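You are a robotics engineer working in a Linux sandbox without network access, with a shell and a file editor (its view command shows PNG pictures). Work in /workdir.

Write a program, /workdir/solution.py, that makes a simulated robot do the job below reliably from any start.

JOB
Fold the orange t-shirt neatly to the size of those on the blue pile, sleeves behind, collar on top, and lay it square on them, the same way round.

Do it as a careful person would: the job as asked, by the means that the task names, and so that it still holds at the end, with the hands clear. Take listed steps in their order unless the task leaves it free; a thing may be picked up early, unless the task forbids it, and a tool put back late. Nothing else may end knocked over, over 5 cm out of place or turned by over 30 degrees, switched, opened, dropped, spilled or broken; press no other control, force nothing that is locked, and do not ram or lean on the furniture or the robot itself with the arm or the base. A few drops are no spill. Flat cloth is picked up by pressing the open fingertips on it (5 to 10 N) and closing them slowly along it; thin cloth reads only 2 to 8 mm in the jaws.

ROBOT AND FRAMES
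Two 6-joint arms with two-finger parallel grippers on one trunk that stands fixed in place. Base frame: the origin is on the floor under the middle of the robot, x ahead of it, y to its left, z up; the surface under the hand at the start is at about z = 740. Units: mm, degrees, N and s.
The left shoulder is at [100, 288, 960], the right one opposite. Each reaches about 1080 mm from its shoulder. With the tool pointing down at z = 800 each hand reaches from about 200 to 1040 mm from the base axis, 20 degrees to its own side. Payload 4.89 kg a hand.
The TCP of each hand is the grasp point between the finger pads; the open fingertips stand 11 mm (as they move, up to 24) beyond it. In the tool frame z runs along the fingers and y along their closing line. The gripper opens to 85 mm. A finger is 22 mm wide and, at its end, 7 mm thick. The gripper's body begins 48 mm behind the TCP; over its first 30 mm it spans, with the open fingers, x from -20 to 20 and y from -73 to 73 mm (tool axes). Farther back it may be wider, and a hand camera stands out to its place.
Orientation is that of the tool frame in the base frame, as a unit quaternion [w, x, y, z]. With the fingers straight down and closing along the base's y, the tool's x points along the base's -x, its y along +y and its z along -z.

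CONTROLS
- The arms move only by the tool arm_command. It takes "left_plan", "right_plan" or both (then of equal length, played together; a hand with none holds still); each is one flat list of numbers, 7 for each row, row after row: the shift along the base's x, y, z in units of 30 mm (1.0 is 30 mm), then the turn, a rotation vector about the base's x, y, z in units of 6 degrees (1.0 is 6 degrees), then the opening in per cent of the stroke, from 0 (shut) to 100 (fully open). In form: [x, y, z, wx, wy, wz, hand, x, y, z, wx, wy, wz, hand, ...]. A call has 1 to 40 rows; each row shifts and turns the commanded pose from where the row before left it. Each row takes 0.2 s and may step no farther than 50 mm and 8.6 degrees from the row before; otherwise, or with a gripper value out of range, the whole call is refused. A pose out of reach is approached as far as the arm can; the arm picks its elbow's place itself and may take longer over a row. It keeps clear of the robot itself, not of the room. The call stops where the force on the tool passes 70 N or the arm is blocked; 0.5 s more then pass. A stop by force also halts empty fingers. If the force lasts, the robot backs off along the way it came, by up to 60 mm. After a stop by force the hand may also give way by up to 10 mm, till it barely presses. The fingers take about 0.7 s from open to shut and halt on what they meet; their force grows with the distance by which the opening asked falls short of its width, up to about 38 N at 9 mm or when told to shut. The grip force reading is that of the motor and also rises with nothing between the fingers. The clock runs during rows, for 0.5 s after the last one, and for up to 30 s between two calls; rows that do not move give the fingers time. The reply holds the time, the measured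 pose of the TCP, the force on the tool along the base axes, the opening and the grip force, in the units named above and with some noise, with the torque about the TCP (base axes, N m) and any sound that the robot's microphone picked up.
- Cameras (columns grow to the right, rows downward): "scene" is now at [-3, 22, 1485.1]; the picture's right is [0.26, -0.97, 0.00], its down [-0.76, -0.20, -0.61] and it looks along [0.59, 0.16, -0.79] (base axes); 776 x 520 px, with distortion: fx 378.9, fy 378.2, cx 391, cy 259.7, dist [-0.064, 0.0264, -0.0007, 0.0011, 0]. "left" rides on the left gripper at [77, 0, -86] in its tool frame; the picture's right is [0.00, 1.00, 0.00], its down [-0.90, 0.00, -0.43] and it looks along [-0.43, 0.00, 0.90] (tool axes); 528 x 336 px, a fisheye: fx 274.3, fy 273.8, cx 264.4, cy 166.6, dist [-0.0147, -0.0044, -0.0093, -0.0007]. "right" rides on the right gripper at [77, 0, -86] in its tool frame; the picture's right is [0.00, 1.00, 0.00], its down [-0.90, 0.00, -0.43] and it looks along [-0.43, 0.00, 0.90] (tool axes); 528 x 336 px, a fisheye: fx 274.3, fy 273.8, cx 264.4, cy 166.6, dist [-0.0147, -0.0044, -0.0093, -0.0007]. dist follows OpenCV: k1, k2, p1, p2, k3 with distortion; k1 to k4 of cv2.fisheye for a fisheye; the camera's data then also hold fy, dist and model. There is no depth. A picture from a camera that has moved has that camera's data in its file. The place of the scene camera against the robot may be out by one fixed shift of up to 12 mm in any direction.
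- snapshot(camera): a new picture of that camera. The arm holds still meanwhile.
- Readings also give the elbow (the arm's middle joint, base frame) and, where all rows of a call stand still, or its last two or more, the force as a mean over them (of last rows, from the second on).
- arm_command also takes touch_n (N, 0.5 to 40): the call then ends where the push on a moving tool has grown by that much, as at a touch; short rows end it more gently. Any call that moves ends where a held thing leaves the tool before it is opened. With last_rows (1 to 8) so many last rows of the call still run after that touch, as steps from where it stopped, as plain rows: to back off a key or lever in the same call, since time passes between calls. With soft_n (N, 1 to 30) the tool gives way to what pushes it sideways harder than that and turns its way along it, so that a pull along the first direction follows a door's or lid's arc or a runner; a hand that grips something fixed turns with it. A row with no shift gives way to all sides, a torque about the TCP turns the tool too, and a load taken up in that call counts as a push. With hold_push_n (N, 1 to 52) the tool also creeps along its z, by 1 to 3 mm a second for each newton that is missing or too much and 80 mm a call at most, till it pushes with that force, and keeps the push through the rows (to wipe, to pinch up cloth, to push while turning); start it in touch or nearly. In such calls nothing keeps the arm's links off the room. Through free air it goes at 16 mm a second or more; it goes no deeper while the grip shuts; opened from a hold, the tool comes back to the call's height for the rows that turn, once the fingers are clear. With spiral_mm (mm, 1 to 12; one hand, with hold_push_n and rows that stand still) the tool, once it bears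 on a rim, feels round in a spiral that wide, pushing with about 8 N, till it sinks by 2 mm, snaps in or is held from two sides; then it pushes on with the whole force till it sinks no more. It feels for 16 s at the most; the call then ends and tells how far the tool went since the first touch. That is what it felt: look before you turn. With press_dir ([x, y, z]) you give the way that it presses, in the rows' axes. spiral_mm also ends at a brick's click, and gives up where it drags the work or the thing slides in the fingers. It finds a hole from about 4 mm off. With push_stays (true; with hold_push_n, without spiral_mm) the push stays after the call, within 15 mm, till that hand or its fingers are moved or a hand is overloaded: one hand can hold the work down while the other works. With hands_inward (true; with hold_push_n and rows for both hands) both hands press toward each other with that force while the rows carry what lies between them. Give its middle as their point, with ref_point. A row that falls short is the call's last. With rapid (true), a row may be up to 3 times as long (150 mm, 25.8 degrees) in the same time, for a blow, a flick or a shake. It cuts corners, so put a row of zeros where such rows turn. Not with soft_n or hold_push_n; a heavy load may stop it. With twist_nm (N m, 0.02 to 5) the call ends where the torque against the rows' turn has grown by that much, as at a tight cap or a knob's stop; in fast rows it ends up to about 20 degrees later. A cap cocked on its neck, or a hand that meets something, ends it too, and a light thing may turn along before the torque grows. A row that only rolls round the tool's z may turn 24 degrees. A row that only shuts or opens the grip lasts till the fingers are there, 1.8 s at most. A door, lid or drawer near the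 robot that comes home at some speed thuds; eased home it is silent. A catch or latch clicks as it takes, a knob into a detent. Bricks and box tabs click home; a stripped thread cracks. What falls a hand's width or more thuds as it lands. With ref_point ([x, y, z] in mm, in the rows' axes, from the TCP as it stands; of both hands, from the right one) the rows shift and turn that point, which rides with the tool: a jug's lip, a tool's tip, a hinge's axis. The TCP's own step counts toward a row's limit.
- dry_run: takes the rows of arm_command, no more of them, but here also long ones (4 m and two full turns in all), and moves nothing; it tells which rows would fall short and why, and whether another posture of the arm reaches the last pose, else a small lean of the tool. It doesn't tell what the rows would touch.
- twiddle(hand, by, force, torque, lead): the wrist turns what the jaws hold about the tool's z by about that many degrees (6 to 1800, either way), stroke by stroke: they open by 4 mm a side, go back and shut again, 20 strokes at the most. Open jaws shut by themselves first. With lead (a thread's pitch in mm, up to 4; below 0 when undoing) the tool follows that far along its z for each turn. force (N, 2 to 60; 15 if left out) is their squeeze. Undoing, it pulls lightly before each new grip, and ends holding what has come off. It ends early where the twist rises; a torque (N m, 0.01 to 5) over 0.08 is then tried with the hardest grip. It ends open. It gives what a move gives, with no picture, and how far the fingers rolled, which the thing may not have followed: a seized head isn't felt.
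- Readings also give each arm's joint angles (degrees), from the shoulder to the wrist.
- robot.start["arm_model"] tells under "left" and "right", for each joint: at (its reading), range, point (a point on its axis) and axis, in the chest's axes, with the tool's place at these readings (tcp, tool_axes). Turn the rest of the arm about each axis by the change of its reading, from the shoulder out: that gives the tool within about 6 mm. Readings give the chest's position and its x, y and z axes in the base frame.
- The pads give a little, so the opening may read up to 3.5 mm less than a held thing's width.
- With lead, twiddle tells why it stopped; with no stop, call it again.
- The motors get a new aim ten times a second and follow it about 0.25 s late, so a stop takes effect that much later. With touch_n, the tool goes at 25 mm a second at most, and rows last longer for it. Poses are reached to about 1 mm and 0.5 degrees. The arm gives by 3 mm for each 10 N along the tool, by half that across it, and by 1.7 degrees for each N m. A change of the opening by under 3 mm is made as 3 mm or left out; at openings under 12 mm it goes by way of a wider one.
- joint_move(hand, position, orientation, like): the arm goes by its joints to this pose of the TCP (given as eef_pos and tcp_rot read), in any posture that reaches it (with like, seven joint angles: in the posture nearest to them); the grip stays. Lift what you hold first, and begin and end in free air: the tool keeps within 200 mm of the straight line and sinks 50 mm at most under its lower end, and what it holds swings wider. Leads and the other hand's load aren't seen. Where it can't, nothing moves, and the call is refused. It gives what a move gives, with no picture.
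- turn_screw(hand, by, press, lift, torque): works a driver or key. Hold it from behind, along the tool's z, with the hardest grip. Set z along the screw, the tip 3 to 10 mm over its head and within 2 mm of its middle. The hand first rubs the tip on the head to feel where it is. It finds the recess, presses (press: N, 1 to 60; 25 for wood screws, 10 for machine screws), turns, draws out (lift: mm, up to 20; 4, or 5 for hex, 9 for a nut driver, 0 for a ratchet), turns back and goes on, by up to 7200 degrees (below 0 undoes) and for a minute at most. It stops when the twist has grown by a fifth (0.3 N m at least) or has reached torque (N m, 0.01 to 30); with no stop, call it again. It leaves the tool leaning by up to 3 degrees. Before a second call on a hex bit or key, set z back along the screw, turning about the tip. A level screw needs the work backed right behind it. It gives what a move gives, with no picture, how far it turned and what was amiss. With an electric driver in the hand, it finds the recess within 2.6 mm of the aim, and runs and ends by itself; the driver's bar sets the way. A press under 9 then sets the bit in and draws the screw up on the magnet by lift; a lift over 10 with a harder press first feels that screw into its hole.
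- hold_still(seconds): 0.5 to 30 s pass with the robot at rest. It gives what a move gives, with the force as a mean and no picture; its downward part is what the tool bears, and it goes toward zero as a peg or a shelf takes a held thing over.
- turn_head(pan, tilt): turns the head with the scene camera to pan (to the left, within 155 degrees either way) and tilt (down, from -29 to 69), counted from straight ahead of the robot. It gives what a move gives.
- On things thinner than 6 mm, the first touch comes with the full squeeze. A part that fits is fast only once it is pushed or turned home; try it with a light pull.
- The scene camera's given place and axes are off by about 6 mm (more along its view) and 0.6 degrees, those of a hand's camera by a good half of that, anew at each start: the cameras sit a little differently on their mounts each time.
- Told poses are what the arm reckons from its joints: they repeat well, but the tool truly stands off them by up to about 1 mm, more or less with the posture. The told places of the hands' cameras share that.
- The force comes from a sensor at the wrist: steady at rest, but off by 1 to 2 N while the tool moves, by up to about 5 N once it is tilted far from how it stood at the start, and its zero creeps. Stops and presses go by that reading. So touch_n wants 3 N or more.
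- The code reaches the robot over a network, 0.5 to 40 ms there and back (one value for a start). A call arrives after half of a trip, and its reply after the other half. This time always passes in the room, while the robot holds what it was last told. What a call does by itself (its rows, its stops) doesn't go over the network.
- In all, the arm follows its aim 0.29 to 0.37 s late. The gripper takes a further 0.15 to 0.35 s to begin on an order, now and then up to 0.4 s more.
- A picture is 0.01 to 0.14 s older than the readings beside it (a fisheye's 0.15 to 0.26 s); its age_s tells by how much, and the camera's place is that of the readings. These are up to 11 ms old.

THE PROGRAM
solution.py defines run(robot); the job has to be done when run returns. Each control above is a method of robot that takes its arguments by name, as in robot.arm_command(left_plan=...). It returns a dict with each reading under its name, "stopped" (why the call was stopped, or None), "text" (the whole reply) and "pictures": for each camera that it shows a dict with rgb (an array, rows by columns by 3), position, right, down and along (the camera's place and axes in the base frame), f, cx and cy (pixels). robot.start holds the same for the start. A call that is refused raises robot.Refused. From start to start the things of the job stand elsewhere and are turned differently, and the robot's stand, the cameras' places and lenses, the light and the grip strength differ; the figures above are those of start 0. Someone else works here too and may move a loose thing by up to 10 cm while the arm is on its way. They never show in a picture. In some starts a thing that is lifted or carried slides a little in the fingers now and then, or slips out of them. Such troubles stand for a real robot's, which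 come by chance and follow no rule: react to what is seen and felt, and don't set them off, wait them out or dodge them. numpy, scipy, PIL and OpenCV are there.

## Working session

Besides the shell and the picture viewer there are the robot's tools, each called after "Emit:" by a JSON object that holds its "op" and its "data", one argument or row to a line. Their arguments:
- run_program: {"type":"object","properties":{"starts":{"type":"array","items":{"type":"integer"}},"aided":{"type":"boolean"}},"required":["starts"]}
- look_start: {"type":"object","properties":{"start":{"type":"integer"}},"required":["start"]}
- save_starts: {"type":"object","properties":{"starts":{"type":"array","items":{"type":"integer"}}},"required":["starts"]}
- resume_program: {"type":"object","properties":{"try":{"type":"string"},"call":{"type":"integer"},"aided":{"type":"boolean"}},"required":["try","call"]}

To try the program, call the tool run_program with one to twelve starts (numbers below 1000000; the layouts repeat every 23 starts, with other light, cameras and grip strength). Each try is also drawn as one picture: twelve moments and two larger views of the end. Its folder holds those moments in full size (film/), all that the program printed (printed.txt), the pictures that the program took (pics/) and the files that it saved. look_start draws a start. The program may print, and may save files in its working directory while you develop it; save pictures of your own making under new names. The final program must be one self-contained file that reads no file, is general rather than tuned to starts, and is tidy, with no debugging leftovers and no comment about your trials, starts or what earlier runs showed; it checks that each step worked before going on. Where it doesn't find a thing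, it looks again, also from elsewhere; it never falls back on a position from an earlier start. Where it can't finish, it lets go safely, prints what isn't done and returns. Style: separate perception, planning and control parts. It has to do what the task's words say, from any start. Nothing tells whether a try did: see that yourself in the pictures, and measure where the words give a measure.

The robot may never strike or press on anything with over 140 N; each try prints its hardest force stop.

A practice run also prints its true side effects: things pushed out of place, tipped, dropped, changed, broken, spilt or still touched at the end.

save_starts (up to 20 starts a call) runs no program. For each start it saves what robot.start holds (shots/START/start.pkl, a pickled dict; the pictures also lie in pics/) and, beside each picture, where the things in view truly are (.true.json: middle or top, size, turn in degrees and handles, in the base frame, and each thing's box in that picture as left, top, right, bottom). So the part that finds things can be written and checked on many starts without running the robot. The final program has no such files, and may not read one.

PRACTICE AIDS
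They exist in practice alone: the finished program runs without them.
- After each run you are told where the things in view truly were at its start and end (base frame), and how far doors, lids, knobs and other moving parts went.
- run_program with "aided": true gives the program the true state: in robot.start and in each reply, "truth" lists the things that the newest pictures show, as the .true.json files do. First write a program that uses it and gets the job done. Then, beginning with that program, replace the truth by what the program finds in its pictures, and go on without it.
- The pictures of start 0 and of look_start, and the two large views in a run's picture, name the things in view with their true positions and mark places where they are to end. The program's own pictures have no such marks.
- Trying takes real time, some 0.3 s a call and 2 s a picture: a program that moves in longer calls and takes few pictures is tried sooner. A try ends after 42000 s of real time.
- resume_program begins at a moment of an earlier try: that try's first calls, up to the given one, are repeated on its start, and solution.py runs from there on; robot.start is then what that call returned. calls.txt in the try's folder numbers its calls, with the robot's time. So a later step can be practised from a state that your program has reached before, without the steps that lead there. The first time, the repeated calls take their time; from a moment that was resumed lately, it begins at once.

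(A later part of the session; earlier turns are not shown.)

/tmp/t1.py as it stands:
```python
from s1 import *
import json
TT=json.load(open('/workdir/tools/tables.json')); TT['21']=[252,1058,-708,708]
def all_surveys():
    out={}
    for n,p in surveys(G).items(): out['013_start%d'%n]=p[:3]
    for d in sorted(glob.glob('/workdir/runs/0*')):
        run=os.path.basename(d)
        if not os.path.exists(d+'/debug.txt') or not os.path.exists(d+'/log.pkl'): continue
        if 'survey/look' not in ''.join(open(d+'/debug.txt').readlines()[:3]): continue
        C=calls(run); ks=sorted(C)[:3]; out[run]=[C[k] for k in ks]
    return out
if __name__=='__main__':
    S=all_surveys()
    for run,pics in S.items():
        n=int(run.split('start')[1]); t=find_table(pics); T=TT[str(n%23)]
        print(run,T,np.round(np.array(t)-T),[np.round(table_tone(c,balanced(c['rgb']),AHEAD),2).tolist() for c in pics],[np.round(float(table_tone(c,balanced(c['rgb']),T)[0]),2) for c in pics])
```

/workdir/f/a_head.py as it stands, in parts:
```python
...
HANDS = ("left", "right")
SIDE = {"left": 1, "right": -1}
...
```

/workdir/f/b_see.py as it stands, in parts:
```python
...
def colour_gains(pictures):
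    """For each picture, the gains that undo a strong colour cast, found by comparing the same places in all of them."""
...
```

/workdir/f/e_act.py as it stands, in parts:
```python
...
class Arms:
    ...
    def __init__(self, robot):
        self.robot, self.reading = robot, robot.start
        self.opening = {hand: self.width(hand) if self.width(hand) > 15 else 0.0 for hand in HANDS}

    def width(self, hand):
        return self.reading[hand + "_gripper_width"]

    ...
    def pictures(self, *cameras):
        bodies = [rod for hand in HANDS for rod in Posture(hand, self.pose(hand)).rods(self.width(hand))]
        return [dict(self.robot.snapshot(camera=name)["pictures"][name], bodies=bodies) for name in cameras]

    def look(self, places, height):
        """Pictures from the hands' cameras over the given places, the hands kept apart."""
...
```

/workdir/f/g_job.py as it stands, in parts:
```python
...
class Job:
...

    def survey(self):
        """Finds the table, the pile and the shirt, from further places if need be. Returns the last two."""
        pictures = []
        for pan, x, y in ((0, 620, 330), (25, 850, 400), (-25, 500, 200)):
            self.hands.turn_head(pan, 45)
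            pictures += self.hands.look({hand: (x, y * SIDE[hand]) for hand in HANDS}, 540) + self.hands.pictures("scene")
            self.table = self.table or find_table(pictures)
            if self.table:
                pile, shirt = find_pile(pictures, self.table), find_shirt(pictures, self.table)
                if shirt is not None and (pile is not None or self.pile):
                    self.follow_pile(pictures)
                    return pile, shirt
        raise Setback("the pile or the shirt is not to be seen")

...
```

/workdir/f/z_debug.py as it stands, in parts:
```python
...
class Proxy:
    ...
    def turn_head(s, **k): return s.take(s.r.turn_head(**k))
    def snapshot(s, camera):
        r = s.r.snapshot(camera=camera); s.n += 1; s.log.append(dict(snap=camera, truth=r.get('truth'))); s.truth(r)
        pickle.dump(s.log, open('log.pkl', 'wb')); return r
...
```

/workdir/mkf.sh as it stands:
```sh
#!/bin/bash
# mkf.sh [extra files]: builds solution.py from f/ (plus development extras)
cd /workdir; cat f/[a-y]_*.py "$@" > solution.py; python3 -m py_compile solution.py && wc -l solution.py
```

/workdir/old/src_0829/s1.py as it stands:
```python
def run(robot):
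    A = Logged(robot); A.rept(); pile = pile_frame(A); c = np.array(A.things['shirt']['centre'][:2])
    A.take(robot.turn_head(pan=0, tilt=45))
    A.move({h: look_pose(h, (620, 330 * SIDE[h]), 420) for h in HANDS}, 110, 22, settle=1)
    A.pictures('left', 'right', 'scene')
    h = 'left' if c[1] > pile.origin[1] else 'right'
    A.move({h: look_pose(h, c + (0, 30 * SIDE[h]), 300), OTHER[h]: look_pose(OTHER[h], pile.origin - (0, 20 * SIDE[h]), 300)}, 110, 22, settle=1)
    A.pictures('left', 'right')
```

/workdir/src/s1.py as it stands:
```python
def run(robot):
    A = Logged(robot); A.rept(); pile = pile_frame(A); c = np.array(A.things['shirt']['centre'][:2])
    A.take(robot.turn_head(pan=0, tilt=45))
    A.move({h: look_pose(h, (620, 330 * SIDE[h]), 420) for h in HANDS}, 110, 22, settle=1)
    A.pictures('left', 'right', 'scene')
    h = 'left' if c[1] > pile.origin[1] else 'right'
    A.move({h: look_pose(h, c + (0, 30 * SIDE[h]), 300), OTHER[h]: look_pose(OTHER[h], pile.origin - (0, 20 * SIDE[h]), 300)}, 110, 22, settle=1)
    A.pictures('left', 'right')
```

```bash
cd /workdir; python3 - <<'E'
import re
p='f/e_act.py'; s=open(p).read()
s=s.replace("""        self.opening = {hand: self.width(hand) if self.width(hand) > 15 else 0.0 for hand in HANDS}
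""","""        self.opening = {hand: self.width(hand) if self.width(hand) > 15 else 0.0 for hand in HANDS}
        self.gains = {}  # for each camera, what undoes its colour cast
""")
s=s.replace("""        return [dict(self.robot.snapshot(camera=name)["pictures"][name], bodies=bodies) for name in cameras]
""","""        taken = {name: self.robot.snapshot(camera=name)["pictures"][name] for name in cameras}
        return [dict(picture, rgb=np.minimum(picture["rgb"] * self.gains.get(name, 1.0), 255).astype(np.uint8), bodies=bodies)
                for name, picture in taken.items()]
""")
open(p,'w').write(s)
p='f/g_job.py'; s=open(p).read()
s=s.replace('''    def survey(self):
        """Finds the table, the pile and the shirt, from further places if need be. Returns the last two."""
        pictures = []
        for pan, x, y in ((0, 620, 330), (25, 850, 400), (-25, 500, 200)):
            self.hands.turn_head(pan, 45)
            pictures += self.hands.look({hand: (x, y * SIDE[hand]) for hand in HANDS}, 540) + self.hands.pictures("scene")
''','''    def overview(self, pan, x, y):
        """Pictures of the table from both hands and the head."""
        self.hands.turn_head(pan, 45)
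        return self.hands.look({hand: (x, y * SIDE[hand]) for hand in HANDS}, 540) + self.hands.pictures("scene")

    def survey(self):
        """Finds the table, the pile and the shirt, from further places if need be. Returns the last two."""
        places, pictures = ((0, 620, 330), (25, 850, 400), (-25, 500, 200)), []
        if not self.hands.gains:
            self.hands.gains = dict(zip((*HANDS, "scene"), colour_gains(self.overview(*places[0]))))
        for place in places:
            pictures += self.overview(*place)
''')
open(p,'w').write(s)
E
cat /tmp/z_look.py; cat f/z_debug.py; cat /tmp/v6.py; ls runs | tail -30
```

```text
def look_only(s):
    h = s.hands
    pile, shirt = s.survey(); s.measure_pile(pile)
    for hand in HANDS:
        h.move({OTHER[hand]: resting(OTHER[hand])}, 110)
        for xy, height in ((shirt.mean(0), 420), (s.pile.origin, 330), ((shirt.mean(0) + s.pile.origin) / 2, 330)):
            h.look({hand: xy}, height)
    lead, other = s.layout.lead, s.layout.other
    h.move({other: resting(other), lead: viewpoint(lead, shirt.mean(0), 420)}, 110, 1)
    grip = choose_corner(s.view(h.pictures(lead), 6).blob(shirt.mean(0)), lead, s.pile, None)
    h.reach({lead: grip.approach(lead).but((0, 0, 90))}, 110, 1)
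    grip.aim(TopView(h.pictures(lead), around(grip.centre, 140), s.table, cell=1.5))
    h.move({lead: h.pose(lead).but((0, 0, 120))}, 110)
    raise Cut
def attempt(s):
    try: look_only(s)
    except Setback as e: print('Setback', e); raise Cut
Job.attempt = attempt


# ---- development only
import pickle, time, inspect
LIMIT = 7500
T0 = time.time(); DBG = open('debug.txt', 'w')
def dbg(*a): DBG.write(' '.join(map(str, a)) + '\n'); DBG.flush()
def fmt(x):
    if isinstance(x, Frame): return 'F(%.0f,%.0f,%.1f)' % (*x.origin, x.turn)
    if isinstance(x, np.ndarray): return str(x.round(1).tolist()).replace(' ', '') if x.size < 6 else 'pts%d@%s' % (len(x), fmt(x.mean(0)))
    if isinstance(x, (tuple, list)): return '(' + ','.join(map(fmt, x)) + ')'
    if isinstance(x, dict): return '{' + ','.join(k[0] + ':' + fmt(v) for k, v in x.items()) + '}'
    return '%.3g' % x if isinstance(x, float) else str(x)
def spy(name):
    f = globals()[name]
    def g(*a):
        r = f(*a); dbg('     ', name, fmt(r)); return r
    globals()[name] = g
for _n in 'find_table find_pile measure_pile find_sleeves find_trailing_corner find_skirt find_collar find_cuff find_halved measure_folded stacking_place seam_depth'.split(): spy(_n)
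_track = track_pile
def track_pile(p, pile):
    r = _track(p, pile)
    if r is not pile: dbg('      PILE MOVED', fmt(pile), fmt(r)); print('PILE MOVED', fmt(pile), fmt(r))
    return r
def spy_aim(C):
    f = C.aim
    def aim(s, v):
        c = s.centre.copy(); f(s, v); dbg('      aim', fmt(c), fmt(s.centre - c))
    C.aim = aim
spy_aim(TipGrip); spy_aim(EdgeGrip)
_fp = Layout.folding_place
def _fp2(s): r = _fp(s); dbg('      folding_place', fmt(r)); return r
Layout.folding_place = _fp2
class Proxy:
    def __init__(s, robot): s.r, s.start, s.Refused, s.log, s.n, s.last = robot, robot.start, robot.Refused, [], 0, None
    def truth(s, r):
        T = r.get('truth'); T = (T['things'] if isinstance(T, dict) else T) or []
        for t in T:
            if 'orange' in t['name']:
                o = str(np.array(t['own_corners']).astype(int).tolist()).replace(' ', '') + ' neck %s top %s' % (t['neck'], t['top_z'])
                if o != s.last: dbg('      truth', o); s.last = o
    def take(s, r):
        s.n += 1; s.log.append({k: v for k, v in r.items() if k != 'pictures'}); A = Arms.__new__(Arms); A.reading = r
        tag = '/'.join([f.function for f in inspect.stack()[2:6] if f.function not in ('move', 'reach', 'attempt', 'run', '_run', '<dictcomp>')][:2][::-1])
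        def one(h):
            p = A.pose(h); return '| %s y%.0f l%.0f F%s w%s' % (p.tip.round().astype(int).tolist(), p.yaw, np.linalg.norm(p.lean), r[h + '_wrist_force'], r[h + '_gripper_width'])
        dbg('#%d %s t%s W%.0f' % (s.n, tag, r['time_s'], time.time() - T0), (r['stopped'] or '')[:120], *[one(h).replace(', ', ',') for h in HANDS]); return r
    def arm_command(s, **k): return s.take(s.r.arm_command(**k))
    def turn_head(s, **k): return s.take(s.r.turn_head(**k))
    def snapshot(s, camera):
        r = s.r.snapshot(camera=camera); s.n += 1; s.log.append(dict(snap=camera, truth=r.get('truth'))); s.truth(r)
        pickle.dump(s.log, open('log.pkl', 'wb')); return r
class Cut(Exception): pass
_attempt, _inspect = Job.attempt, Job.inspect
def attempt(s):
    if time.time() - T0 > LIMIT: raise Cut
    _attempt(s)
def sideview(s):
    h, lead, free = s.hands, s.layout.lead, s.layout.free
    p = Pose(above(s.pile.origin + (0, 215 * free), 100), -90 * free, (0, -38 * free), 85.0)
    h.move({s.layout.other: resting(s.layout.other), lead: [None, within_reach(lead, p.but((0, 60 * free, 120))), within_reach(lead, p)]}, 110, 1); h.pictures(lead)
    h.move({lead: [within_reach(lead, p.but((0, 60 * free, 120))), resting(lead)]}, 110)
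def inspect2(s):
    try: _inspect(s)
    finally: sideview(s)
Job.attempt, Job.inspect = attempt, inspect2
_run = run
def run(robot):
    p = Proxy(robot); _print = print
    globals()['print'] = lambda *a: (_print('#%d' % p.n, *a), dbg('>>>', *a))
    try: _run(p)
    except Cut: print('cut')
    pickle.dump(p.log, open('log.pkl', 'wb'))
"""v6.py NAME DIR [a=>b ...]: scores a classifier on the labelled pictures"""
from t1 import *
from multiprocessing import Pool
def build(d,subs=()):
    src=''.join(open(f).read() for f in sorted(glob.glob('/workdir/%s/[a-y]_*.py'%d)))
    for x in subs:
        a,b=x.split('=>'); assert a in src,a; src=src.replace(a,b)
    N={}; exec(src,N); return N
def fixed(name,cm,c):
    if name.endswith('t16') and cm=='right': c=dict(c,rgb=np.minimum(c['rgb']*np.exp(.25-np.array([.25,0,-.14])),255))
    return c
def one(f):
    out=[]
    for name,k,cm,c,T,tab,cl in pickle.load(open(f,'rb')):
        if cm=='scene': continue
        c=fixed(name,cm,c); v=N['TopView']([c],T,T,cell=4); P=plane(T,4,2); reach=np.linalg.norm(P-c['position'],axis=-1)
        ok=(v.layers[0][2]>0)&(reach<1.7*(c['position'][2]-740)); vote=v.layers[0][1].astype(np.float32)
        m=cv2.morphologyEx((v.map>0.1).astype(np.uint8),cv2.MORPH_OPEN,disc(1))>0
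        t,q=tab&ok,cl&ok
        out.append((name,k,cm,(m&t).sum()*.16,vote[t].mean() if t.sum()>200 else np.nan,(~m[q]).mean() if q.sum()>200 else np.nan,v.map[q].mean() if q.sum()>200 else np.nan))
    return out
if __name__=='__main__':
    cv2.setNumThreads(1); N=build(sys.argv[2],sys.argv[3:])
    with Pool(2) as p: R=[x for r in p.map(one,sorted(glob.glob('/tmp/D/*.pkl')),2) for x in r]
    pickle.dump(R,open('/tmp/R_%s.pkl'%sys.argv[1],'wb')); A=np.array([r[3:] for r in R])
    print(sys.argv[1],'FP cm2: >5:',(A[:,0]>5).sum(),'>15:',(A[:,0]>15).sum(),'>50:',(A[:,0]>50).sum(),'| table vote %.3f, >-.7: %d'%(np.nanmean(A[:,1]),(A[:,1]>-.7).sum()),'| FN mean %.4f >10%%: %d >25%%: %d'%(np.nanmean(A[:,2]),(A[:,2]>.1).sum(),(A[:,2]>.25).sum()),'cloth map %.3f'%np.nanmean(A[:,3]))
    print('  FP',[(r[0],r[1],int(r[3])) for r in sorted(R,key=lambda r:-r[3])[:14]]); print('  FN',[(r[0],r[1],round(float(r[5]),2)) for r in sorted([r for r in R if r[5]==r[5]],key=lambda r:-r[5])[:14]])
030_start42
030_start48
030_start52
030_start57
030_start70
030_start73
031_start118
031_start122
031_start123
031_start125
031_start128
031_start129
031_start130
031_start133
031_start135
031_start136
031_start42
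031_start73
034_start1009
034_start1011
034_start1015
034_start1023
034_start1024
034_start1026
034_start1028
034_start1029
034_start1032
034_start123
034_start16
034_start22
```

```bash
cd /tmp; python3 v6.py a f; python3 v6.py b f 'for _ in range(5):=>for _ in range(8):'; cd /workdir; ./mkf.sh f/z_debug.py /tmp/z_look.py
```

```text
a FP cm2: >5: 30 >15: 14 >50: 6 | table vote -0.845, >-.7: 43 | FN mean 0.0183 >10%: 22 >25%: 9 cloth map 0.969
  FP [('034_start1032', 17, 244), ('034_start1032', 23, 217), ('shot1032', 0, 120), ('031_start130', 39, 109), ('028_start33', 9, 93), ('shot1009', 0, 75), ('034_start1009', 10, 24), ('031_start130', 71, 20), ('031_start130', 4, 19), ('028_start33', 69, 18), ('031_start133', 15, 17), ('028_start33', 72, 16), ('031_start133', 3, 16), ('031_start133', 35, 16)]
  FN [('027_start59', 55, 0.72), ('026_start65', 3, 0.65), ('034_start1032', 4, 0.55), ('shot1', 0, 0.55), ('031_start128', 88, 0.49), ('shot22', 0, 0.44), ('shot1024', 0, 0.41), ('shot19', 0, 0.37), ('034_start1032', 25, 0.27), ('034_start22', 3, 0.24), ('027_start59', 3, 0.22), ('027_start59', 37, 0.19), ('shot1023', 0, 0.19), ('shot1012', 0, 0.19)]
b FP cm2: >5: 24 >15: 10 >50: 5 | table vote -0.845, >-.7: 43 | FN mean 0.0192 >10%: 24 >25%: 9 cloth map 0.968
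  FP [('034_start1032', 17, 187), ('034_start1032', 23, 162), ('031_start130', 39, 109), ('028_start33', 9, 85), ('shot1032', 0, 74), ('031_start130', 4, 19), ('031_start133', 15, 17), ('031_start130', 71, 16), ('031_start133', 3, 16), ('031_start133', 35, 16), ('031_start130', 56, 14), ('shot1009', 0, 14), ('034_start1028', 3, 13), ('030_start35', 9, 10)]
  FN [('027_start59', 55, 0.72), ('026_start65', 3, 0.66), ('shot1', 0, 0.62), ('034_start1032', 4, 0.55), ('031_start128', 88, 0.49), ('shot22', 0, 0.44), ('shot1024', 0, 0.42), ('shot19', 0, 0.37), ('034_start1032', 25, 0.27), ('034_start22', 3, 0.24), ('027_start59', 3, 0.22), ('shot1012', 0, 0.2), ('027_start59', 37, 0.19), ('shot1023', 0, 0.19)]
1423 solution.py
```

Emit:
{"op": "run_program", "data": {
  "starts": [16,1009,1032,123,125,1026,1041,1042,1043,1044,1045,1046],
  "aided": true
}}

```text
start 16: the program ran to its end; ended at 27 s after 31 calls; force stops 0; side effects: none; picture: runs/035_start16/film.png
truly, at the start (base frame, mm): orange t-shirt middle [527.0, 16.0, 770.0], its own corners (two of the hem, then the upper outer ends) [[446.0, 17.0, 742.0], [522.0, -15.0, 745.0], [535.0, -70.0, 741.0], [452.0, 90.0, 741.0]], the middle of its top edge [629.0, 15.0, 749.0], 17% lying open; folded t-shirt middle [592.0, -249.0, 771.0], turned -118.0 degrees; folded t-shirt middle [586.0, -250.0, 750.0], turned -120.0 degrees
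truly, at the end (base frame, mm): orange t-shirt middle [527.0, 16.0, 770.0], its own corners (two of the hem, then the upper outer ends) [[446.0, 17.0, 742.0], [522.0, -15.0, 745.0], [535.0, -70.0, 741.0], [452.0, 90.0, 741.0]], the middle of its top edge [629.0, 15.0, 749.0], 17% lying open; folded t-shirt middle [592.0, -249.0, 771.0], turned -118.0 degrees; folded t-shirt middle [586.0, -250.0, 750.0], turned -120.0 degrees
#31 cut

start 1009: the program ran to its end; ended at 26 s after 31 calls; force stops 0; side effects: none; picture: runs/035_start1009/film.png
truly, at the start (base frame, mm): orange t-shirt middle [757.0, 75.0, 770.0], its own corners (two of the hem, then the upper outer ends) [[830.0, 42.0, 742.0], [772.0, 102.0, 745.0], [783.0, 158.0, 741.0], [796.0, -22.0, 741.0]], the middle of its top edge [663.0, 116.0, 749.0], 18% lying open; folded t-shirt middle [699.0, 477.0, 771.0], turned 107.0 degrees; folded t-shirt middle [697.0, 479.0, 750.0], turned 104.0 degrees
truly, at the end (base frame, mm): orange t-shirt middle [757.0, 75.0, 770.0], its own corners (two of the hem, then the upper outer ends) [[830.0, 42.0, 742.0], [772.0, 102.0, 745.0], [783.0, 158.0, 741.0], [796.0, -22.0, 741.0]], the middle of its top edge [663.0, 116.0, 749.0], 18% lying open; folded t-shirt middle [699.0, 477.0, 771.0], turned 107.0 degrees; folded t-shirt middle [697.0, 479.0, 750.0], turned 104.0 degrees
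#31 cut

start 1032: the program ran to its end; ended at 23 s after 31 calls; force stops 0; side effects: none; picture: runs/035_start1032/film.png
truly, at the start (base frame, mm): orange t-shirt middle [757.0, 75.0, 770.0], its own corners (two of the hem, then the upper outer ends) [[830.0, 42.0, 742.0], [772.0, 102.0, 745.0], [783.0, 158.0, 741.0], [796.0, -22.0, 741.0]], the middle of its top edge [663.0, 116.0, 749.0], 18% lying open; folded t-shirt middle [699.0, 477.0, 771.0], turned 107.0 degrees; folded t-shirt middle [697.0, 479.0, 750.0], turned 104.0 degrees
truly, at the end (base frame, mm): orange t-shirt middle [757.0, 75.0, 770.0], its own corners (two of the hem, then the upper outer ends) [[830.0, 42.0, 742.0], [772.0, 102.0, 745.0], [783.0, 158.0, 741.0], [796.0, -22.0, 741.0]], the middle of its top edge [663.0, 116.0, 749.0], 18% lying open; folded t-shirt middle [699.0, 477.0, 771.0], turned 107.0 degrees; folded t-shirt middle [697.0, 479.0, 750.0], turned 104.0 degrees
#31 cut

start 123: the program ran to its end; ended at 27 s after 31 calls; force stops 0; side effects: none; picture: runs/035_start123/film.png
truly, at the start (base frame, mm): orange t-shirt middle [794.0, -61.0, 770.0], its own corners (two of the hem, then the upper outer ends) [[875.0, -66.0, 742.0], [800.0, -31.0, 745.0], [789.0, 25.0, 741.0], [866.0, -138.0, 741.0]], the middle of its top edge [693.0, -57.0, 749.0], 18% lying open; folded t-shirt middle [787.0, 313.0, 771.0], turned 89.0 degrees
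truly, at the end (base frame, mm): orange t-shirt middle [794.0, -61.0, 770.0], its own corners (two of the hem, then the upper outer ends) [[875.0, -66.0, 742.0], [800.0, -31.0, 745.0], [789.0, 25.0, 741.0], [866.0, -138.0, 741.0]], the middle of its top edge [693.0, -57.0, 749.0], 18% lying open; folded t-shirt middle [787.0, 313.0, 771.0], turned 89.0 degrees; folded t-shirt middle [790.0, 322.0, 750.0], turned 87.0 degrees
#31 cut

start 125: the program ran to its end; ended at 26 s after 31 calls; force stops 0; side effects: none; picture: runs/035_start125/film.png
truly, at the start (base frame, mm): orange t-shirt middle [762.0, -169.0, 770.0], its own corners (two of the hem, then the upper outer ends) [[835.0, -201.0, 742.0], [777.0, -142.0, 745.0], [787.0, -86.0, 741.0], [802.0, -266.0, 741.0]], the middle of its top edge [668.0, -129.0, 749.0], 18% lying open; folded t-shirt middle [744.0, 139.0, 771.0], turned 118.0 degrees; folded t-shirt middle [742.0, 147.0, 750.0], turned 116.0 degrees
truly, at the end (base frame, mm): orange t-shirt middle [762.0, -169.0, 770.0], its own corners (two of the hem, then the upper outer ends) [[835.0, -201.0, 742.0], [777.0, -142.0, 745.0], [787.0, -86.0, 741.0], [802.0, -266.0, 741.0]], the middle of its top edge [668.0, -129.0, 749.0], 18% lying open
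#31 cut

start 1026: the program ran to its end; ended at 24 s after 31 calls; force stops 0; side effects: none; picture: runs/035_start1026/film.png
truly, at the start (base frame, mm): orange t-shirt middle [565.0, 37.0, 770.0], its own corners (two of the hem, then the upper outer ends) [[489.0, 61.0, 742.0], [553.0, 9.0, 745.0], [549.0, -48.0, 741.0], [515.0, 129.0, 741.0]], the middle of its top edge [663.0, 7.0, 749.0], 18% lying open; folded t-shirt middle [588.0, -324.0, 771.0], turned -72.0 degrees; folded t-shirt middle [590.0, -326.0, 750.0], turned -75.0 degrees
truly, at the end (base frame, mm): orange t-shirt middle [565.0, 37.0, 770.0], its own corners (two of the hem, then the upper outer ends) [[489.0, 61.0, 742.0], [553.0, 9.0, 745.0], [549.0, -48.0, 741.0], [515.0, 129.0, 741.0]], the middle of its top edge [663.0, 7.0, 749.0], 18% lying open; folded t-shirt middle [588.0, -324.0, 771.0], turned -72.0 degrees; folded t-shirt middle [590.0, -326.0, 750.0], turned -75.0 degrees
#31 cut

start 1041: the program ran to its end; ended at 27 s after 31 calls; force stops 0; side effects: none; picture: runs/035_start1041/film.png
truly, at the start (base frame, mm): orange t-shirt middle [678.0, -61.0, 770.0], its own corners (two of the hem, then the upper outer ends) [[612.0, -15.0, 742.0], [657.0, -84.0, 745.0], [636.0, -137.0, 741.0], [657.0, 42.0, 741.0]], the middle of its top edge [762.0, -119.0, 749.0], 18% lying open; folded t-shirt middle [649.0, -326.0, 771.0], turned -92.0 degrees; folded t-shirt middle [646.0, -337.0, 750.0], turned -94.0 degrees
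truly, at the end (base frame, mm): orange t-shirt middle [678.0, -61.0, 770.0], its own corners (two of the hem, then the upper outer ends) [[612.0, -15.0, 742.0], [657.0, -84.0, 745.0], [636.0, -137.0, 741.0], [657.0, 42.0, 741.0]], the middle of its top edge [762.0, -119.0, 749.0], 18% lying open; folded t-shirt middle [649.0, -326.0, 771.0], turned -92.0 degrees; folded t-shirt middle [646.0, -337.0, 750.0], turned -94.0 degrees
#31 cut

start 1042: the program ran to its end; ended at 24 s after 31 calls; force stops 0; side effects: none; picture: runs/035_start1042/film.png
truly, at the start (base frame, mm): orange t-shirt middle [820.0, -34.0, 770.0], its own corners (two of the hem, then the upper outer ends) [[899.0, -47.0, 742.0], [828.0, -4.0, 745.0], [823.0, 52.0, 741.0], [883.0, -117.0, 741.0]], the middle of its top edge [719.0, -19.0, 749.0], 18% lying open; folded t-shirt middle [719.0, 351.0, 771.0], turned 89.0 degrees; folded t-shirt middle [722.0, 361.0, 750.0], turned 86.0 degrees
truly, at the end (base frame, mm): orange t-shirt middle [820.0, -34.0, 770.0], its own corners (two of the hem, then the upper outer ends) [[899.0, -47.0, 742.0], [828.0, -4.0, 745.0], [823.0, 52.0, 741.0], [883.0, -117.0, 741.0]], the middle of its top edge [719.0, -19.0, 749.0], 18% lying open; folded t-shirt middle [719.0, 351.0, 771.0], turned 89.0 degrees; folded t-shirt middle [722.0, 361.0, 750.0], turned 86.0 degrees
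#31 cut

start 1043: the program ran to its end; ended at 26 s after 31 calls; force stops 0; side effects: none; picture: runs/035_start1043/film.png
truly, at the start (base frame, mm): orange t-shirt middle [794.0, -61.0, 770.0], its own corners (two of the hem, then the upper outer ends) [[875.0, -66.0, 742.0], [800.0, -31.0, 745.0], [789.0, 25.0, 741.0], [866.0, -138.0, 741.0]], the middle of its top edge [693.0, -57.0, 749.0], 18% lying open; folded t-shirt middle [787.0, 313.0, 771.0], turned 89.0 degrees; folded t-shirt middle [790.0, 322.0, 750.0], turned 87.0 degrees
truly, at the end (base frame, mm): orange t-shirt middle [794.0, -61.0, 770.0], its own corners (two of the hem, then the upper outer ends) [[875.0, -66.0, 742.0], [800.0, -31.0, 745.0], [789.0, 25.0, 741.0], [866.0, -138.0, 741.0]], the middle of its top edge [693.0, -57.0, 749.0], 18% lying open; folded t-shirt middle [787.0, 313.0, 771.0], turned 89.0 degrees; folded t-shirt middle [790.0, 322.0, 750.0], turned 87.0 degrees
#31 cut

start 1044: the program ran to its end; ended at 28 s after 31 calls; force stops 0; side effects: none; picture: runs/035_start1044/film.png
truly, at the start (base frame, mm): orange t-shirt middle [784.0, -37.0, 770.0], its own corners (two of the hem, then the upper outer ends) [[721.0, 13.0, 742.0], [762.0, -59.0, 745.0], [738.0, -110.0, 741.0], [769.0, 67.0, 741.0]], the middle of its top edge [864.0, -99.0, 749.0], 18% lying open; folded t-shirt middle [716.0, -324.0, 771.0], turned -90.0 degrees; folded t-shirt middle [714.0, -333.0, 750.0], turned -93.0 degrees
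truly, at the end (base frame, mm): orange t-shirt middle [784.0, -37.0, 770.0], its own corners (two of the hem, then the upper outer ends) [[721.0, 13.0, 742.0], [762.0, -59.0, 745.0], [738.0, -110.0, 741.0], [769.0, 67.0, 741.0]], the middle of its top edge [864.0, -99.0, 749.0], 18% lying open; folded t-shirt middle [716.0, -324.0, 771.0], turned -90.0 degrees; folded t-shirt middle [714.0, -333.0, 750.0], turned -93.0 degrees
#31 cut

start 1045: the program ran to its end; ended at 24 s after 31 calls; force stops 0; side effects: none; picture: runs/035_start1045/film.png
truly, at the start (base frame, mm): orange t-shirt middle [762.0, -168.0, 770.0], its own corners (two of the hem, then the upper outer ends) [[835.0, -201.0, 742.0], [777.0, -142.0, 745.0], [787.0, -86.0, 741.0], [802.0, -265.0, 741.0]], the middle of its top edge [668.0, -128.0, 749.0], 18% lying open; folded t-shirt middle [744.0, 140.0, 771.0], turned 118.0 degrees; folded t-shirt middle [742.0, 147.0, 750.0], turned 116.0 degrees
truly, at the end (base frame, mm): orange t-shirt middle [762.0, -168.0, 770.0], its own corners (two of the hem, then the upper outer ends) [[835.0, -201.0, 742.0], [777.0, -142.0, 745.0], [787.0, -86.0, 741.0], [802.0, -265.0, 741.0]], the middle of its top edge [668.0, -128.0, 749.0], 18% lying open
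#31 cut

start 1046: the program ran to its end; ended at 28 s after 31 calls; force stops 0; side effects: none; picture: runs/035_start1046/film.png
truly, at the start (base frame, mm): orange t-shirt middle [662.0, 57.0, 770.0], its own corners (two of the hem, then the upper outer ends) [[591.0, 93.0, 742.0], [645.0, 31.0, 745.0], [633.0, -24.0, 741.0], [627.0, 156.0, 741.0]], the middle of its top edge [754.0, 12.0, 749.0], 18% lying open; folded t-shirt middle [717.0, -384.0, 771.0], turned -87.0 degrees; folded t-shirt middle [717.0, -391.0, 750.0], turned -90.0 degrees
truly, at the end (base frame, mm): orange t-shirt middle [662.0, 57.0, 770.0], its own corners (two of the hem, then the upper outer ends) [[591.0, 93.0, 742.0], [645.0, 31.0, 745.0], [633.0, -24.0, 741.0], [627.0, 156.0, 741.0]], the middle of its top edge [754.0, 12.0, 749.0], 18% lying open; folded t-shirt middle [717.0, -384.0, 771.0], turned -87.0 degrees; folded t-shirt middle [717.0, -391.0, 750.0], turned -90.0 degrees
#31 cut
```

```bash
cd /workdir; for d in runs/035_*; do echo $d; grep -E "find_table|find_pile|measure_pile|aim|>>>" $d/debug.txt | tr -s ' ' | tr '\n' ';'; echo; done; cat /tmp/u4.py; cat /tmp/s1.py
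```

```text
runs/035_start1009
 find_table (252,1.08e+03,-608,798); find_pile [691.4,474.1];#11 measure_pile/look t6.8 W23 | [727,474,1036] y-0 l13 F[-0.6,0.1,0.9] w85.2 | [656,-329,1156] y0 l13 F[-0.1,0.0,-0.2] w85.2; measure_pile F(694,476,15.5); aim [804.9,-39.4] [14.9,6.7];>>> cut;
runs/035_start1026
 find_table (298,1.1e+03,-758,652); find_pile [585.6,-319.6];#11 measure_pile/look t6.2 W18 | [655,330,1156] y-0 l13 F[0.2,-0.1,0.0] w85.3 | [621,-320,1037] y0 l13 F[0.4,-1.0,0.3] w85.3; measure_pile F(584,-329,195.7); aim [499.7,131.9] [1.2,-5.1];>>> cut;
runs/035_start1032
 find_table (242,1.05e+03,-602,808); find_pile [694.1,479.2];#11 measure_pile/look t6.4 W22 | [729,479,1036] y-0 l13 F[-0.7,0.4,0.2] w85.1 | [656,-330,1157] y0 l13 F[0.3,-0.7,0.3] w85.1; measure_pile F(698,482,15.7); aim [813.8,-25.6] [7.6,2.0];>>> cut;
runs/035_start1041
 find_table (452,1.28e+03,-812,602); find_pile [655.3,-330.1];#11 measure_pile/look t6.4 W23 | [656,331,1156] y-0 l13 F[-0.5,-0.8,0.7] w85.1 | [690,-330,1036] y-0 l13 F[0.8,0.4,-0.1] w85.1; measure_pile F(653,-334,176.0); aim [645.7,50.1] [-3.4,-9.1];>>> cut;
runs/035_start1042
 find_table (202,1e+03,-652,742); find_pile [713.7,341.5];#11 measure_pile/look t6.3 W18 | [749,341,1035] y0 l13 F[0.4,0.3,0.4] w85.1 | [656,-331,1157] y0 l13 F[-0.1,-0.2,-0.6] w85.1; measure_pile F(719,350,357.1); aim [904.8,-122.4] [7.0,4.7];>>> cut;
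runs/035_start1043
 find_table (202,998,-752,648); find_pile [779.1,314.0];#11 measure_pile/look t7.8 W25 | [804,316,1037] y-0 l11 F[-0.9,0.1,0.6] w85.2 | [656,-331,1156] y-0 l13 F[-0.5,0.0,-0.6] w85.2; measure_pile F(787,313,356.7); aim [883.2,-138.7] [9.2,6.4];>>> cut;
runs/035_start1044
 find_table (492,1.33e+03,-758,662); find_pile [704.2,-326.4];#11 measure_pile/look t6.6 W24 | [656,331,1157] y0 l13 F[-1.1,0.7,0.0] w85.0 | [740,-327,1037] y0 l13 F[-0.7,0.3,0.4] w85.0; measure_pile F(707,-329,177.7); aim [754.2,77.9] [3.5,-5.6];>>> cut;
runs/035_start1045
 find_table (198,1e+03,-842,552); find_pile [735.6,141.0];#11 measure_pile/look t7.0 W19 | [761,145,1037] y0 l11 F[0.4,-0.1,-0.2] w85.2 | [656,-330,1156] y-0 l13 F[0.4,0.1,0.0] w85.2; measure_pile F(747,141,27.3); aim [813.8,-268.8] [11.0,0.9];>>> cut;
runs/035_start1046
 find_table (398,1.23e+03,-758,652); find_pile [713.9,-385.8];#11 measure_pile/look t6.8 W24 | [656,330,1156] y-0 l13 F[-0.2,-0.2,0.1] w85.3 | [750,-386,1036] y0 l13 F[0.1,0.0,0.0] w85.3; measure_pile F(713,-391,181.4); aim [607.8,163.1] [1.1,-8.3];>>> cut;
runs/035_start123
 find_table (202,998,-752,658); find_pile [775.9,313.4];#11 measure_pile/look t6.8 W18 | [801,315,1039] y0 l11 F[0.7,-0.3,-0.1] w85.0 | [655,-329,1157] y-0 l13 F[-0.3,0.9,-0.5] w85.0; measure_pile F(786,319,358.1); aim [885.1,-138.9] [5.1,5.9];>>> cut;
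runs/035_start125
 find_table (188,1e+03,-858,552); find_pile [735.7,140.4];#11 measure_pile/look t7.0 W19 | [762,145,1038] y0 l11 F[0.6,-0.2,-0.8] w85.1 | [656,-330,1157] y-0 l13 F[0.5,0.4,-0.4] w85.1; measure_pile F(741,141,27.3); aim [820.2,-276.2] [6.1,0.4];>>> cut;
runs/035_start16
 find_table (252,1.05e+03,-702,708); find_pile [590.4,-252.0];#11 measure_pile/look t6.7 W20 | [655,330,1157] y0 l13 F[-0.4,0.0,0.0] w85.2 | [626,-252,1037] y0 l13 F[0.2,-0.4,0.1] w85.2; measure_pile F(585,-251,153.3); aim [468.8,110.7] [29.0,24.8];>>> cut;
from t1 import *
ims=[]
for spec in sys.argv[1:]:
    run,ks=spec.split(','); C=calls(run); n=int(run.split('start')[1]); T=tuple(TT[str(n%23)])
    for k in map(int,ks.split('+')):
        c=C[k]; h=c['position'][2]-740; B=around(c['position'][:2]+c['along'][:2]*h*0.9,0.8*h); v=TopView([c],B,T,cell=h/210)
        im=np.clip(v.layers[0][0],0,255)[...,::-1].astype(np.uint8).copy()
        cv2.drawContours(im,cv2.findContours((v.map>0.1).astype(np.uint8),cv2.RETR_LIST,cv2.CHAIN_APPROX_NONE)[0],-1,(0,200,0),1)
        raw=c['rgb'][...,::-1].copy(); cv2.putText(raw,run+' #%d %s'%(k,np.round(table_tone(c,balanced(c['rgb']),T),2)),(4,14),0,.5,(255,0,0)); ims.append(np.hstack([raw,cv2.resize(im,(336,336))]))
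save(ims,2)
import sys,re; sys.path.insert(0,'/workdir/tools')
from ev import *
G=final(); globals().update({k:v for k,v in G.items() if k[0]!='_'})
def calls(run):
    log=pickle.load(open(f'/workdir/runs/{run}/log.pkl','rb')); first=0 if 'time_s' in log[0] and open(f'/workdir/runs/{run}/solution.py').read().count('resume driver') else 1
    fs=sorted(glob.glob(f'/workdir/runs/{run}/pics/*.png'),key=lambda f:int(os.path.basename(f).split('_')[0]))
    ks=[i+first for i,l in enumerate(log) if 'snap' in l]; fs=fs[len(fs)-len(ks):]; out={}
    for k,f in zip(ks,fs):
        c=load(f); rd=next(l for l in log[k-first::-1] if 'snap' not in l); c['bodies']=bodies(G,rd); c['rd']=rd; out[k]=c
    return out
def found(run,name):
    last=0
    for l in open(f'/workdir/runs/{run}/debug.txt'):
        if l[0]=='#': last=int(l.split()[0][1:])
        m=re.match(r'\s+'+name+r' \(?F\(([-\d.]+),([-\d.]+),([-\d.]+)\)',l)
        if m: yield last,Frame(tuple(map(float,m.groups()[:2])),float(m.group(3)))
def local_image(pics,f,box=(-60,320,-320,320),h=2):
    a,b=np.meshgrid(np.arange(box[0],box[1],1.),np.arange(box[2],box[3],1.),indexing='ij'); xy=f.place(np.stack([a,b],-1)); P=np.dstack([xy,np.full_like(a,740+h)])
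    ims=[cv2.remap(np.ascontiguousarray(c['rgb'][...,::-1]),project(c,P)[0],None,cv2.INTER_CUBIC) for c in pics]
    if len(ims)==1: return ims[0]
    near=np.linalg.norm(P-pics[0]['position'],axis=-1)<np.linalg.norm(P-pics[1]['position'],axis=-1)
    return np.where(near[...,None],ims[0],ims[1])
if __name__=='__main__':
  ims=[]
  for run in sys.argv[1:]:
    C=calls(run)
    for k,f in found(run,'find_halved'):
        pics=[C[k+1],C[k+2]]; im=local_image(pics,f).copy()
        line=np.array([NECK,SLEEVE_TIP,SLEEVE_END,ARMPIT,(FOLD,173)]); line=np.vstack([line,mirror(line[::-1])])
        cv2.polylines(im,[(line[:,::-1]+(320,60)).astype(np.int32)],True,(0,255,0),1)
        v=TopView(pics,around(f.place((130,0)),400)); t=''
        for s in (-1,1):
            al=np.array([60,80,100,120,140,160,180]); o,c=v.edges(f.place(np.column_stack([al,np.full(7,220*s)])),np.tile(s*f.axes[1],(7,1)),60,10); t+=str((220+o).astype(int))
        print(run,k,t)
        cv2.putText(im,run+' #%d'%k,(4,14),0,.5,(255,0,0)); ims.append(im)
  save(ims,3)
```

```bash
cd /workdir; cat runs/035_start16/debug.txt | cut -c1-170 | tail -20; cd /tmp; python3 u4.py 035_start16,6+7+27+29 035_start1032,27+29 035_start1009,27+29
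```

```text
#7 overview/look t4.8 W13  | [656,329,1157] y0 l13 F[-0.1,0.1,0.2] w85.2 | [656,-330,1156] y0 l13 F[0.1,0.3,0.0] w85.2
      find_table (252,1.05e+03,-702,708)
      find_pile [590.4,-252.0]
#11 measure_pile/look t6.7 W20  | [655,330,1157] y0 l13 F[-0.4,0.0,0.0] w85.2 | [626,-252,1037] y0 l13 F[0.2,-0.4,0.1] w85.2
      seam_depth 0.0694
      seam_depth -0.00326
      measure_pile F(585,-251,153.3)
#13 look_only t9.0 W25  | [655,329,1157] y0 l13 F[0.0,0.1,-0.3] w85.2 | [520,-450,1060] y0 l0 F[0.4,-0.1,0.1] w85.2
#14 look_only/look t10.7 W28  | [553,23,1036] y-0 l13 F[0.3,0.3,0.3] w85.2 | [520,-450,1060] y-0 l0 F[-0.1,-0.3,-0.2] w85.2
#16 look_only/look t12.3 W32  | [603,-227,952] y-0 l10 F[0.2,0.4,0.4] w85.2 | [520,-450,1060] y0 l0 F[0.5,0.1,0.0] w85.2
#18 look_only/look t13.6 W36  | [588,-113,946] y-0 l13 F[0.3,-0.8,-0.3] w85.2 | [520,-450,1060] y0 l0 F[0.5,-0.4,0.1] w85.2
#20 look_only t15.7 W41  | [520,450,1060] y0 l0 F[0.0,-0.2,-0.3] w85.2 | [520,-450,1060] y0 l0 F[0.1,0.1,0.0] w85.2
#21 look_only/look t17.6 W45  | [520,450,1060] y0 l1 F[0.1,-0.2,0.0] w85.2 | [553,23,1036] y-0 l13 F[0.6,-0.3,0.4] w85.2
#23 look_only/look t20.1 W51  | [520,450,1060] y0 l1 F[0.4,0.0,-0.2] w85.2 | [620,-251,947] y-0 l13 F[0.6,0.1,0.2] w85.2
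#25 look_only/look t21.6 W56  | [520,450,1060] y0 l1 F[0.3,-0.3,-0.1] w85.2 | [587,-113,946] y-0 l13 F[0.0,-0.1,0.0] w85.2
#27 look_only t23.4 W61  | [553,22,1036] y0 l13 F[0.3,0.3,-0.1] w85.2 | [519,-451,1061] y0 l0 F[0.8,0.3,0.0] w85.2
#29 look_only t25.8 W67  | [469,111,833] y-103 l0 F[0.1,0.0,0.2] w40.4 | [520,-451,1060] y0 l0 F[0.5,0.1,-0.2] w85.2
      aim [468.8,110.7] [29.0,24.8]
#31 look_only t27.0 W71  | [469,111,952] y-103 l0 F[-0.2,-0.3,-0.3] w40.4 | [520,-451,1060] y0 l0 F[0.1,-0.1,0.4] w85.2
>>> cutTraceback (most recent call last):
  File "/tmp/u4.py", line 6, in <module>
    c=C[k]; h=c['position'][2]-740; B=around(c['position'][:2]+c['along'][:2]*h*0.9,0.8*h); v=TopView([c],B,T,cell=h/210)
      ~^^^
KeyError: 6
```

View /workdir/view/a.png

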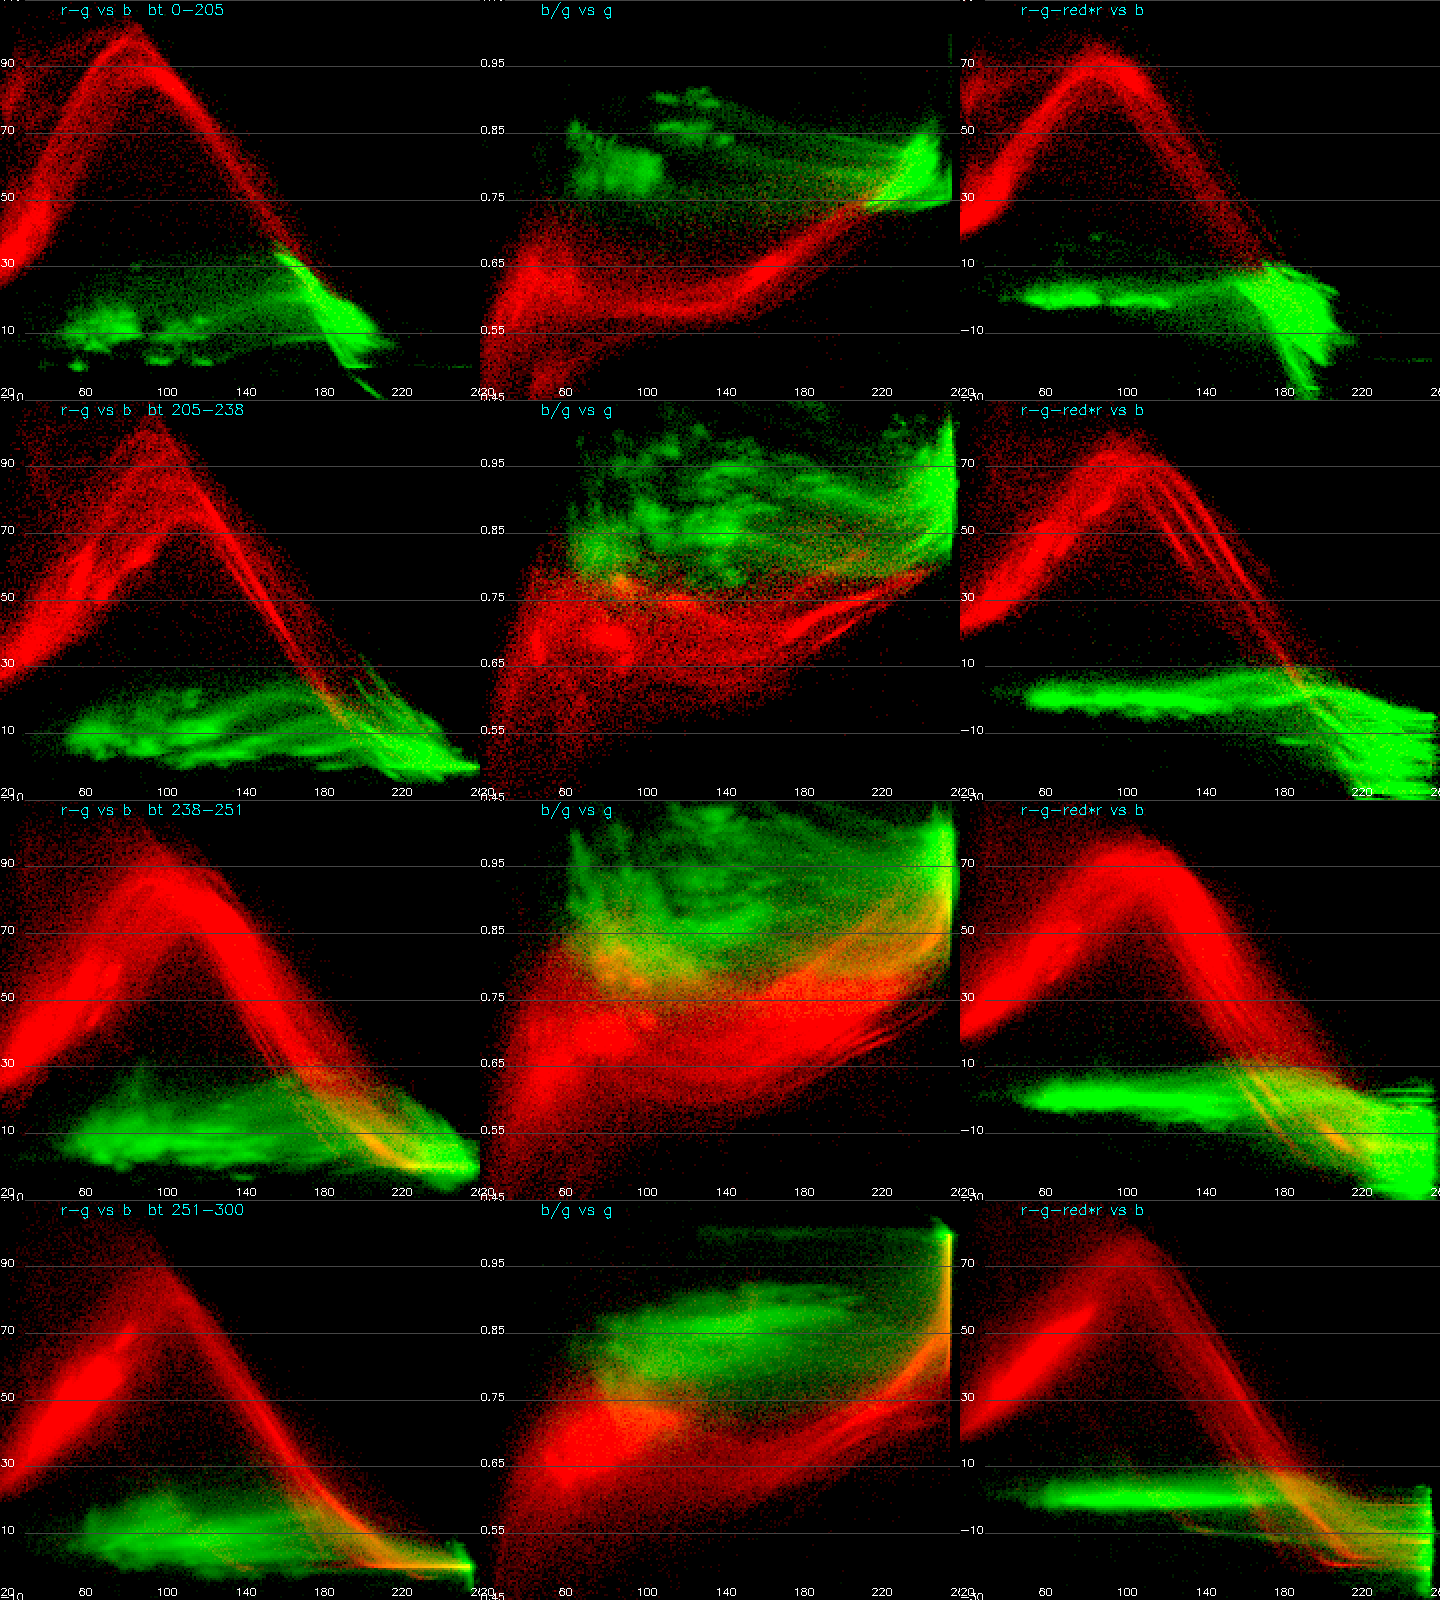

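```bash
cd /tmp; python3 u4.py 035_start16,8+28+30+15 035_start1032,28+30 035_start1009,28+30
```

```text
(no output)
```

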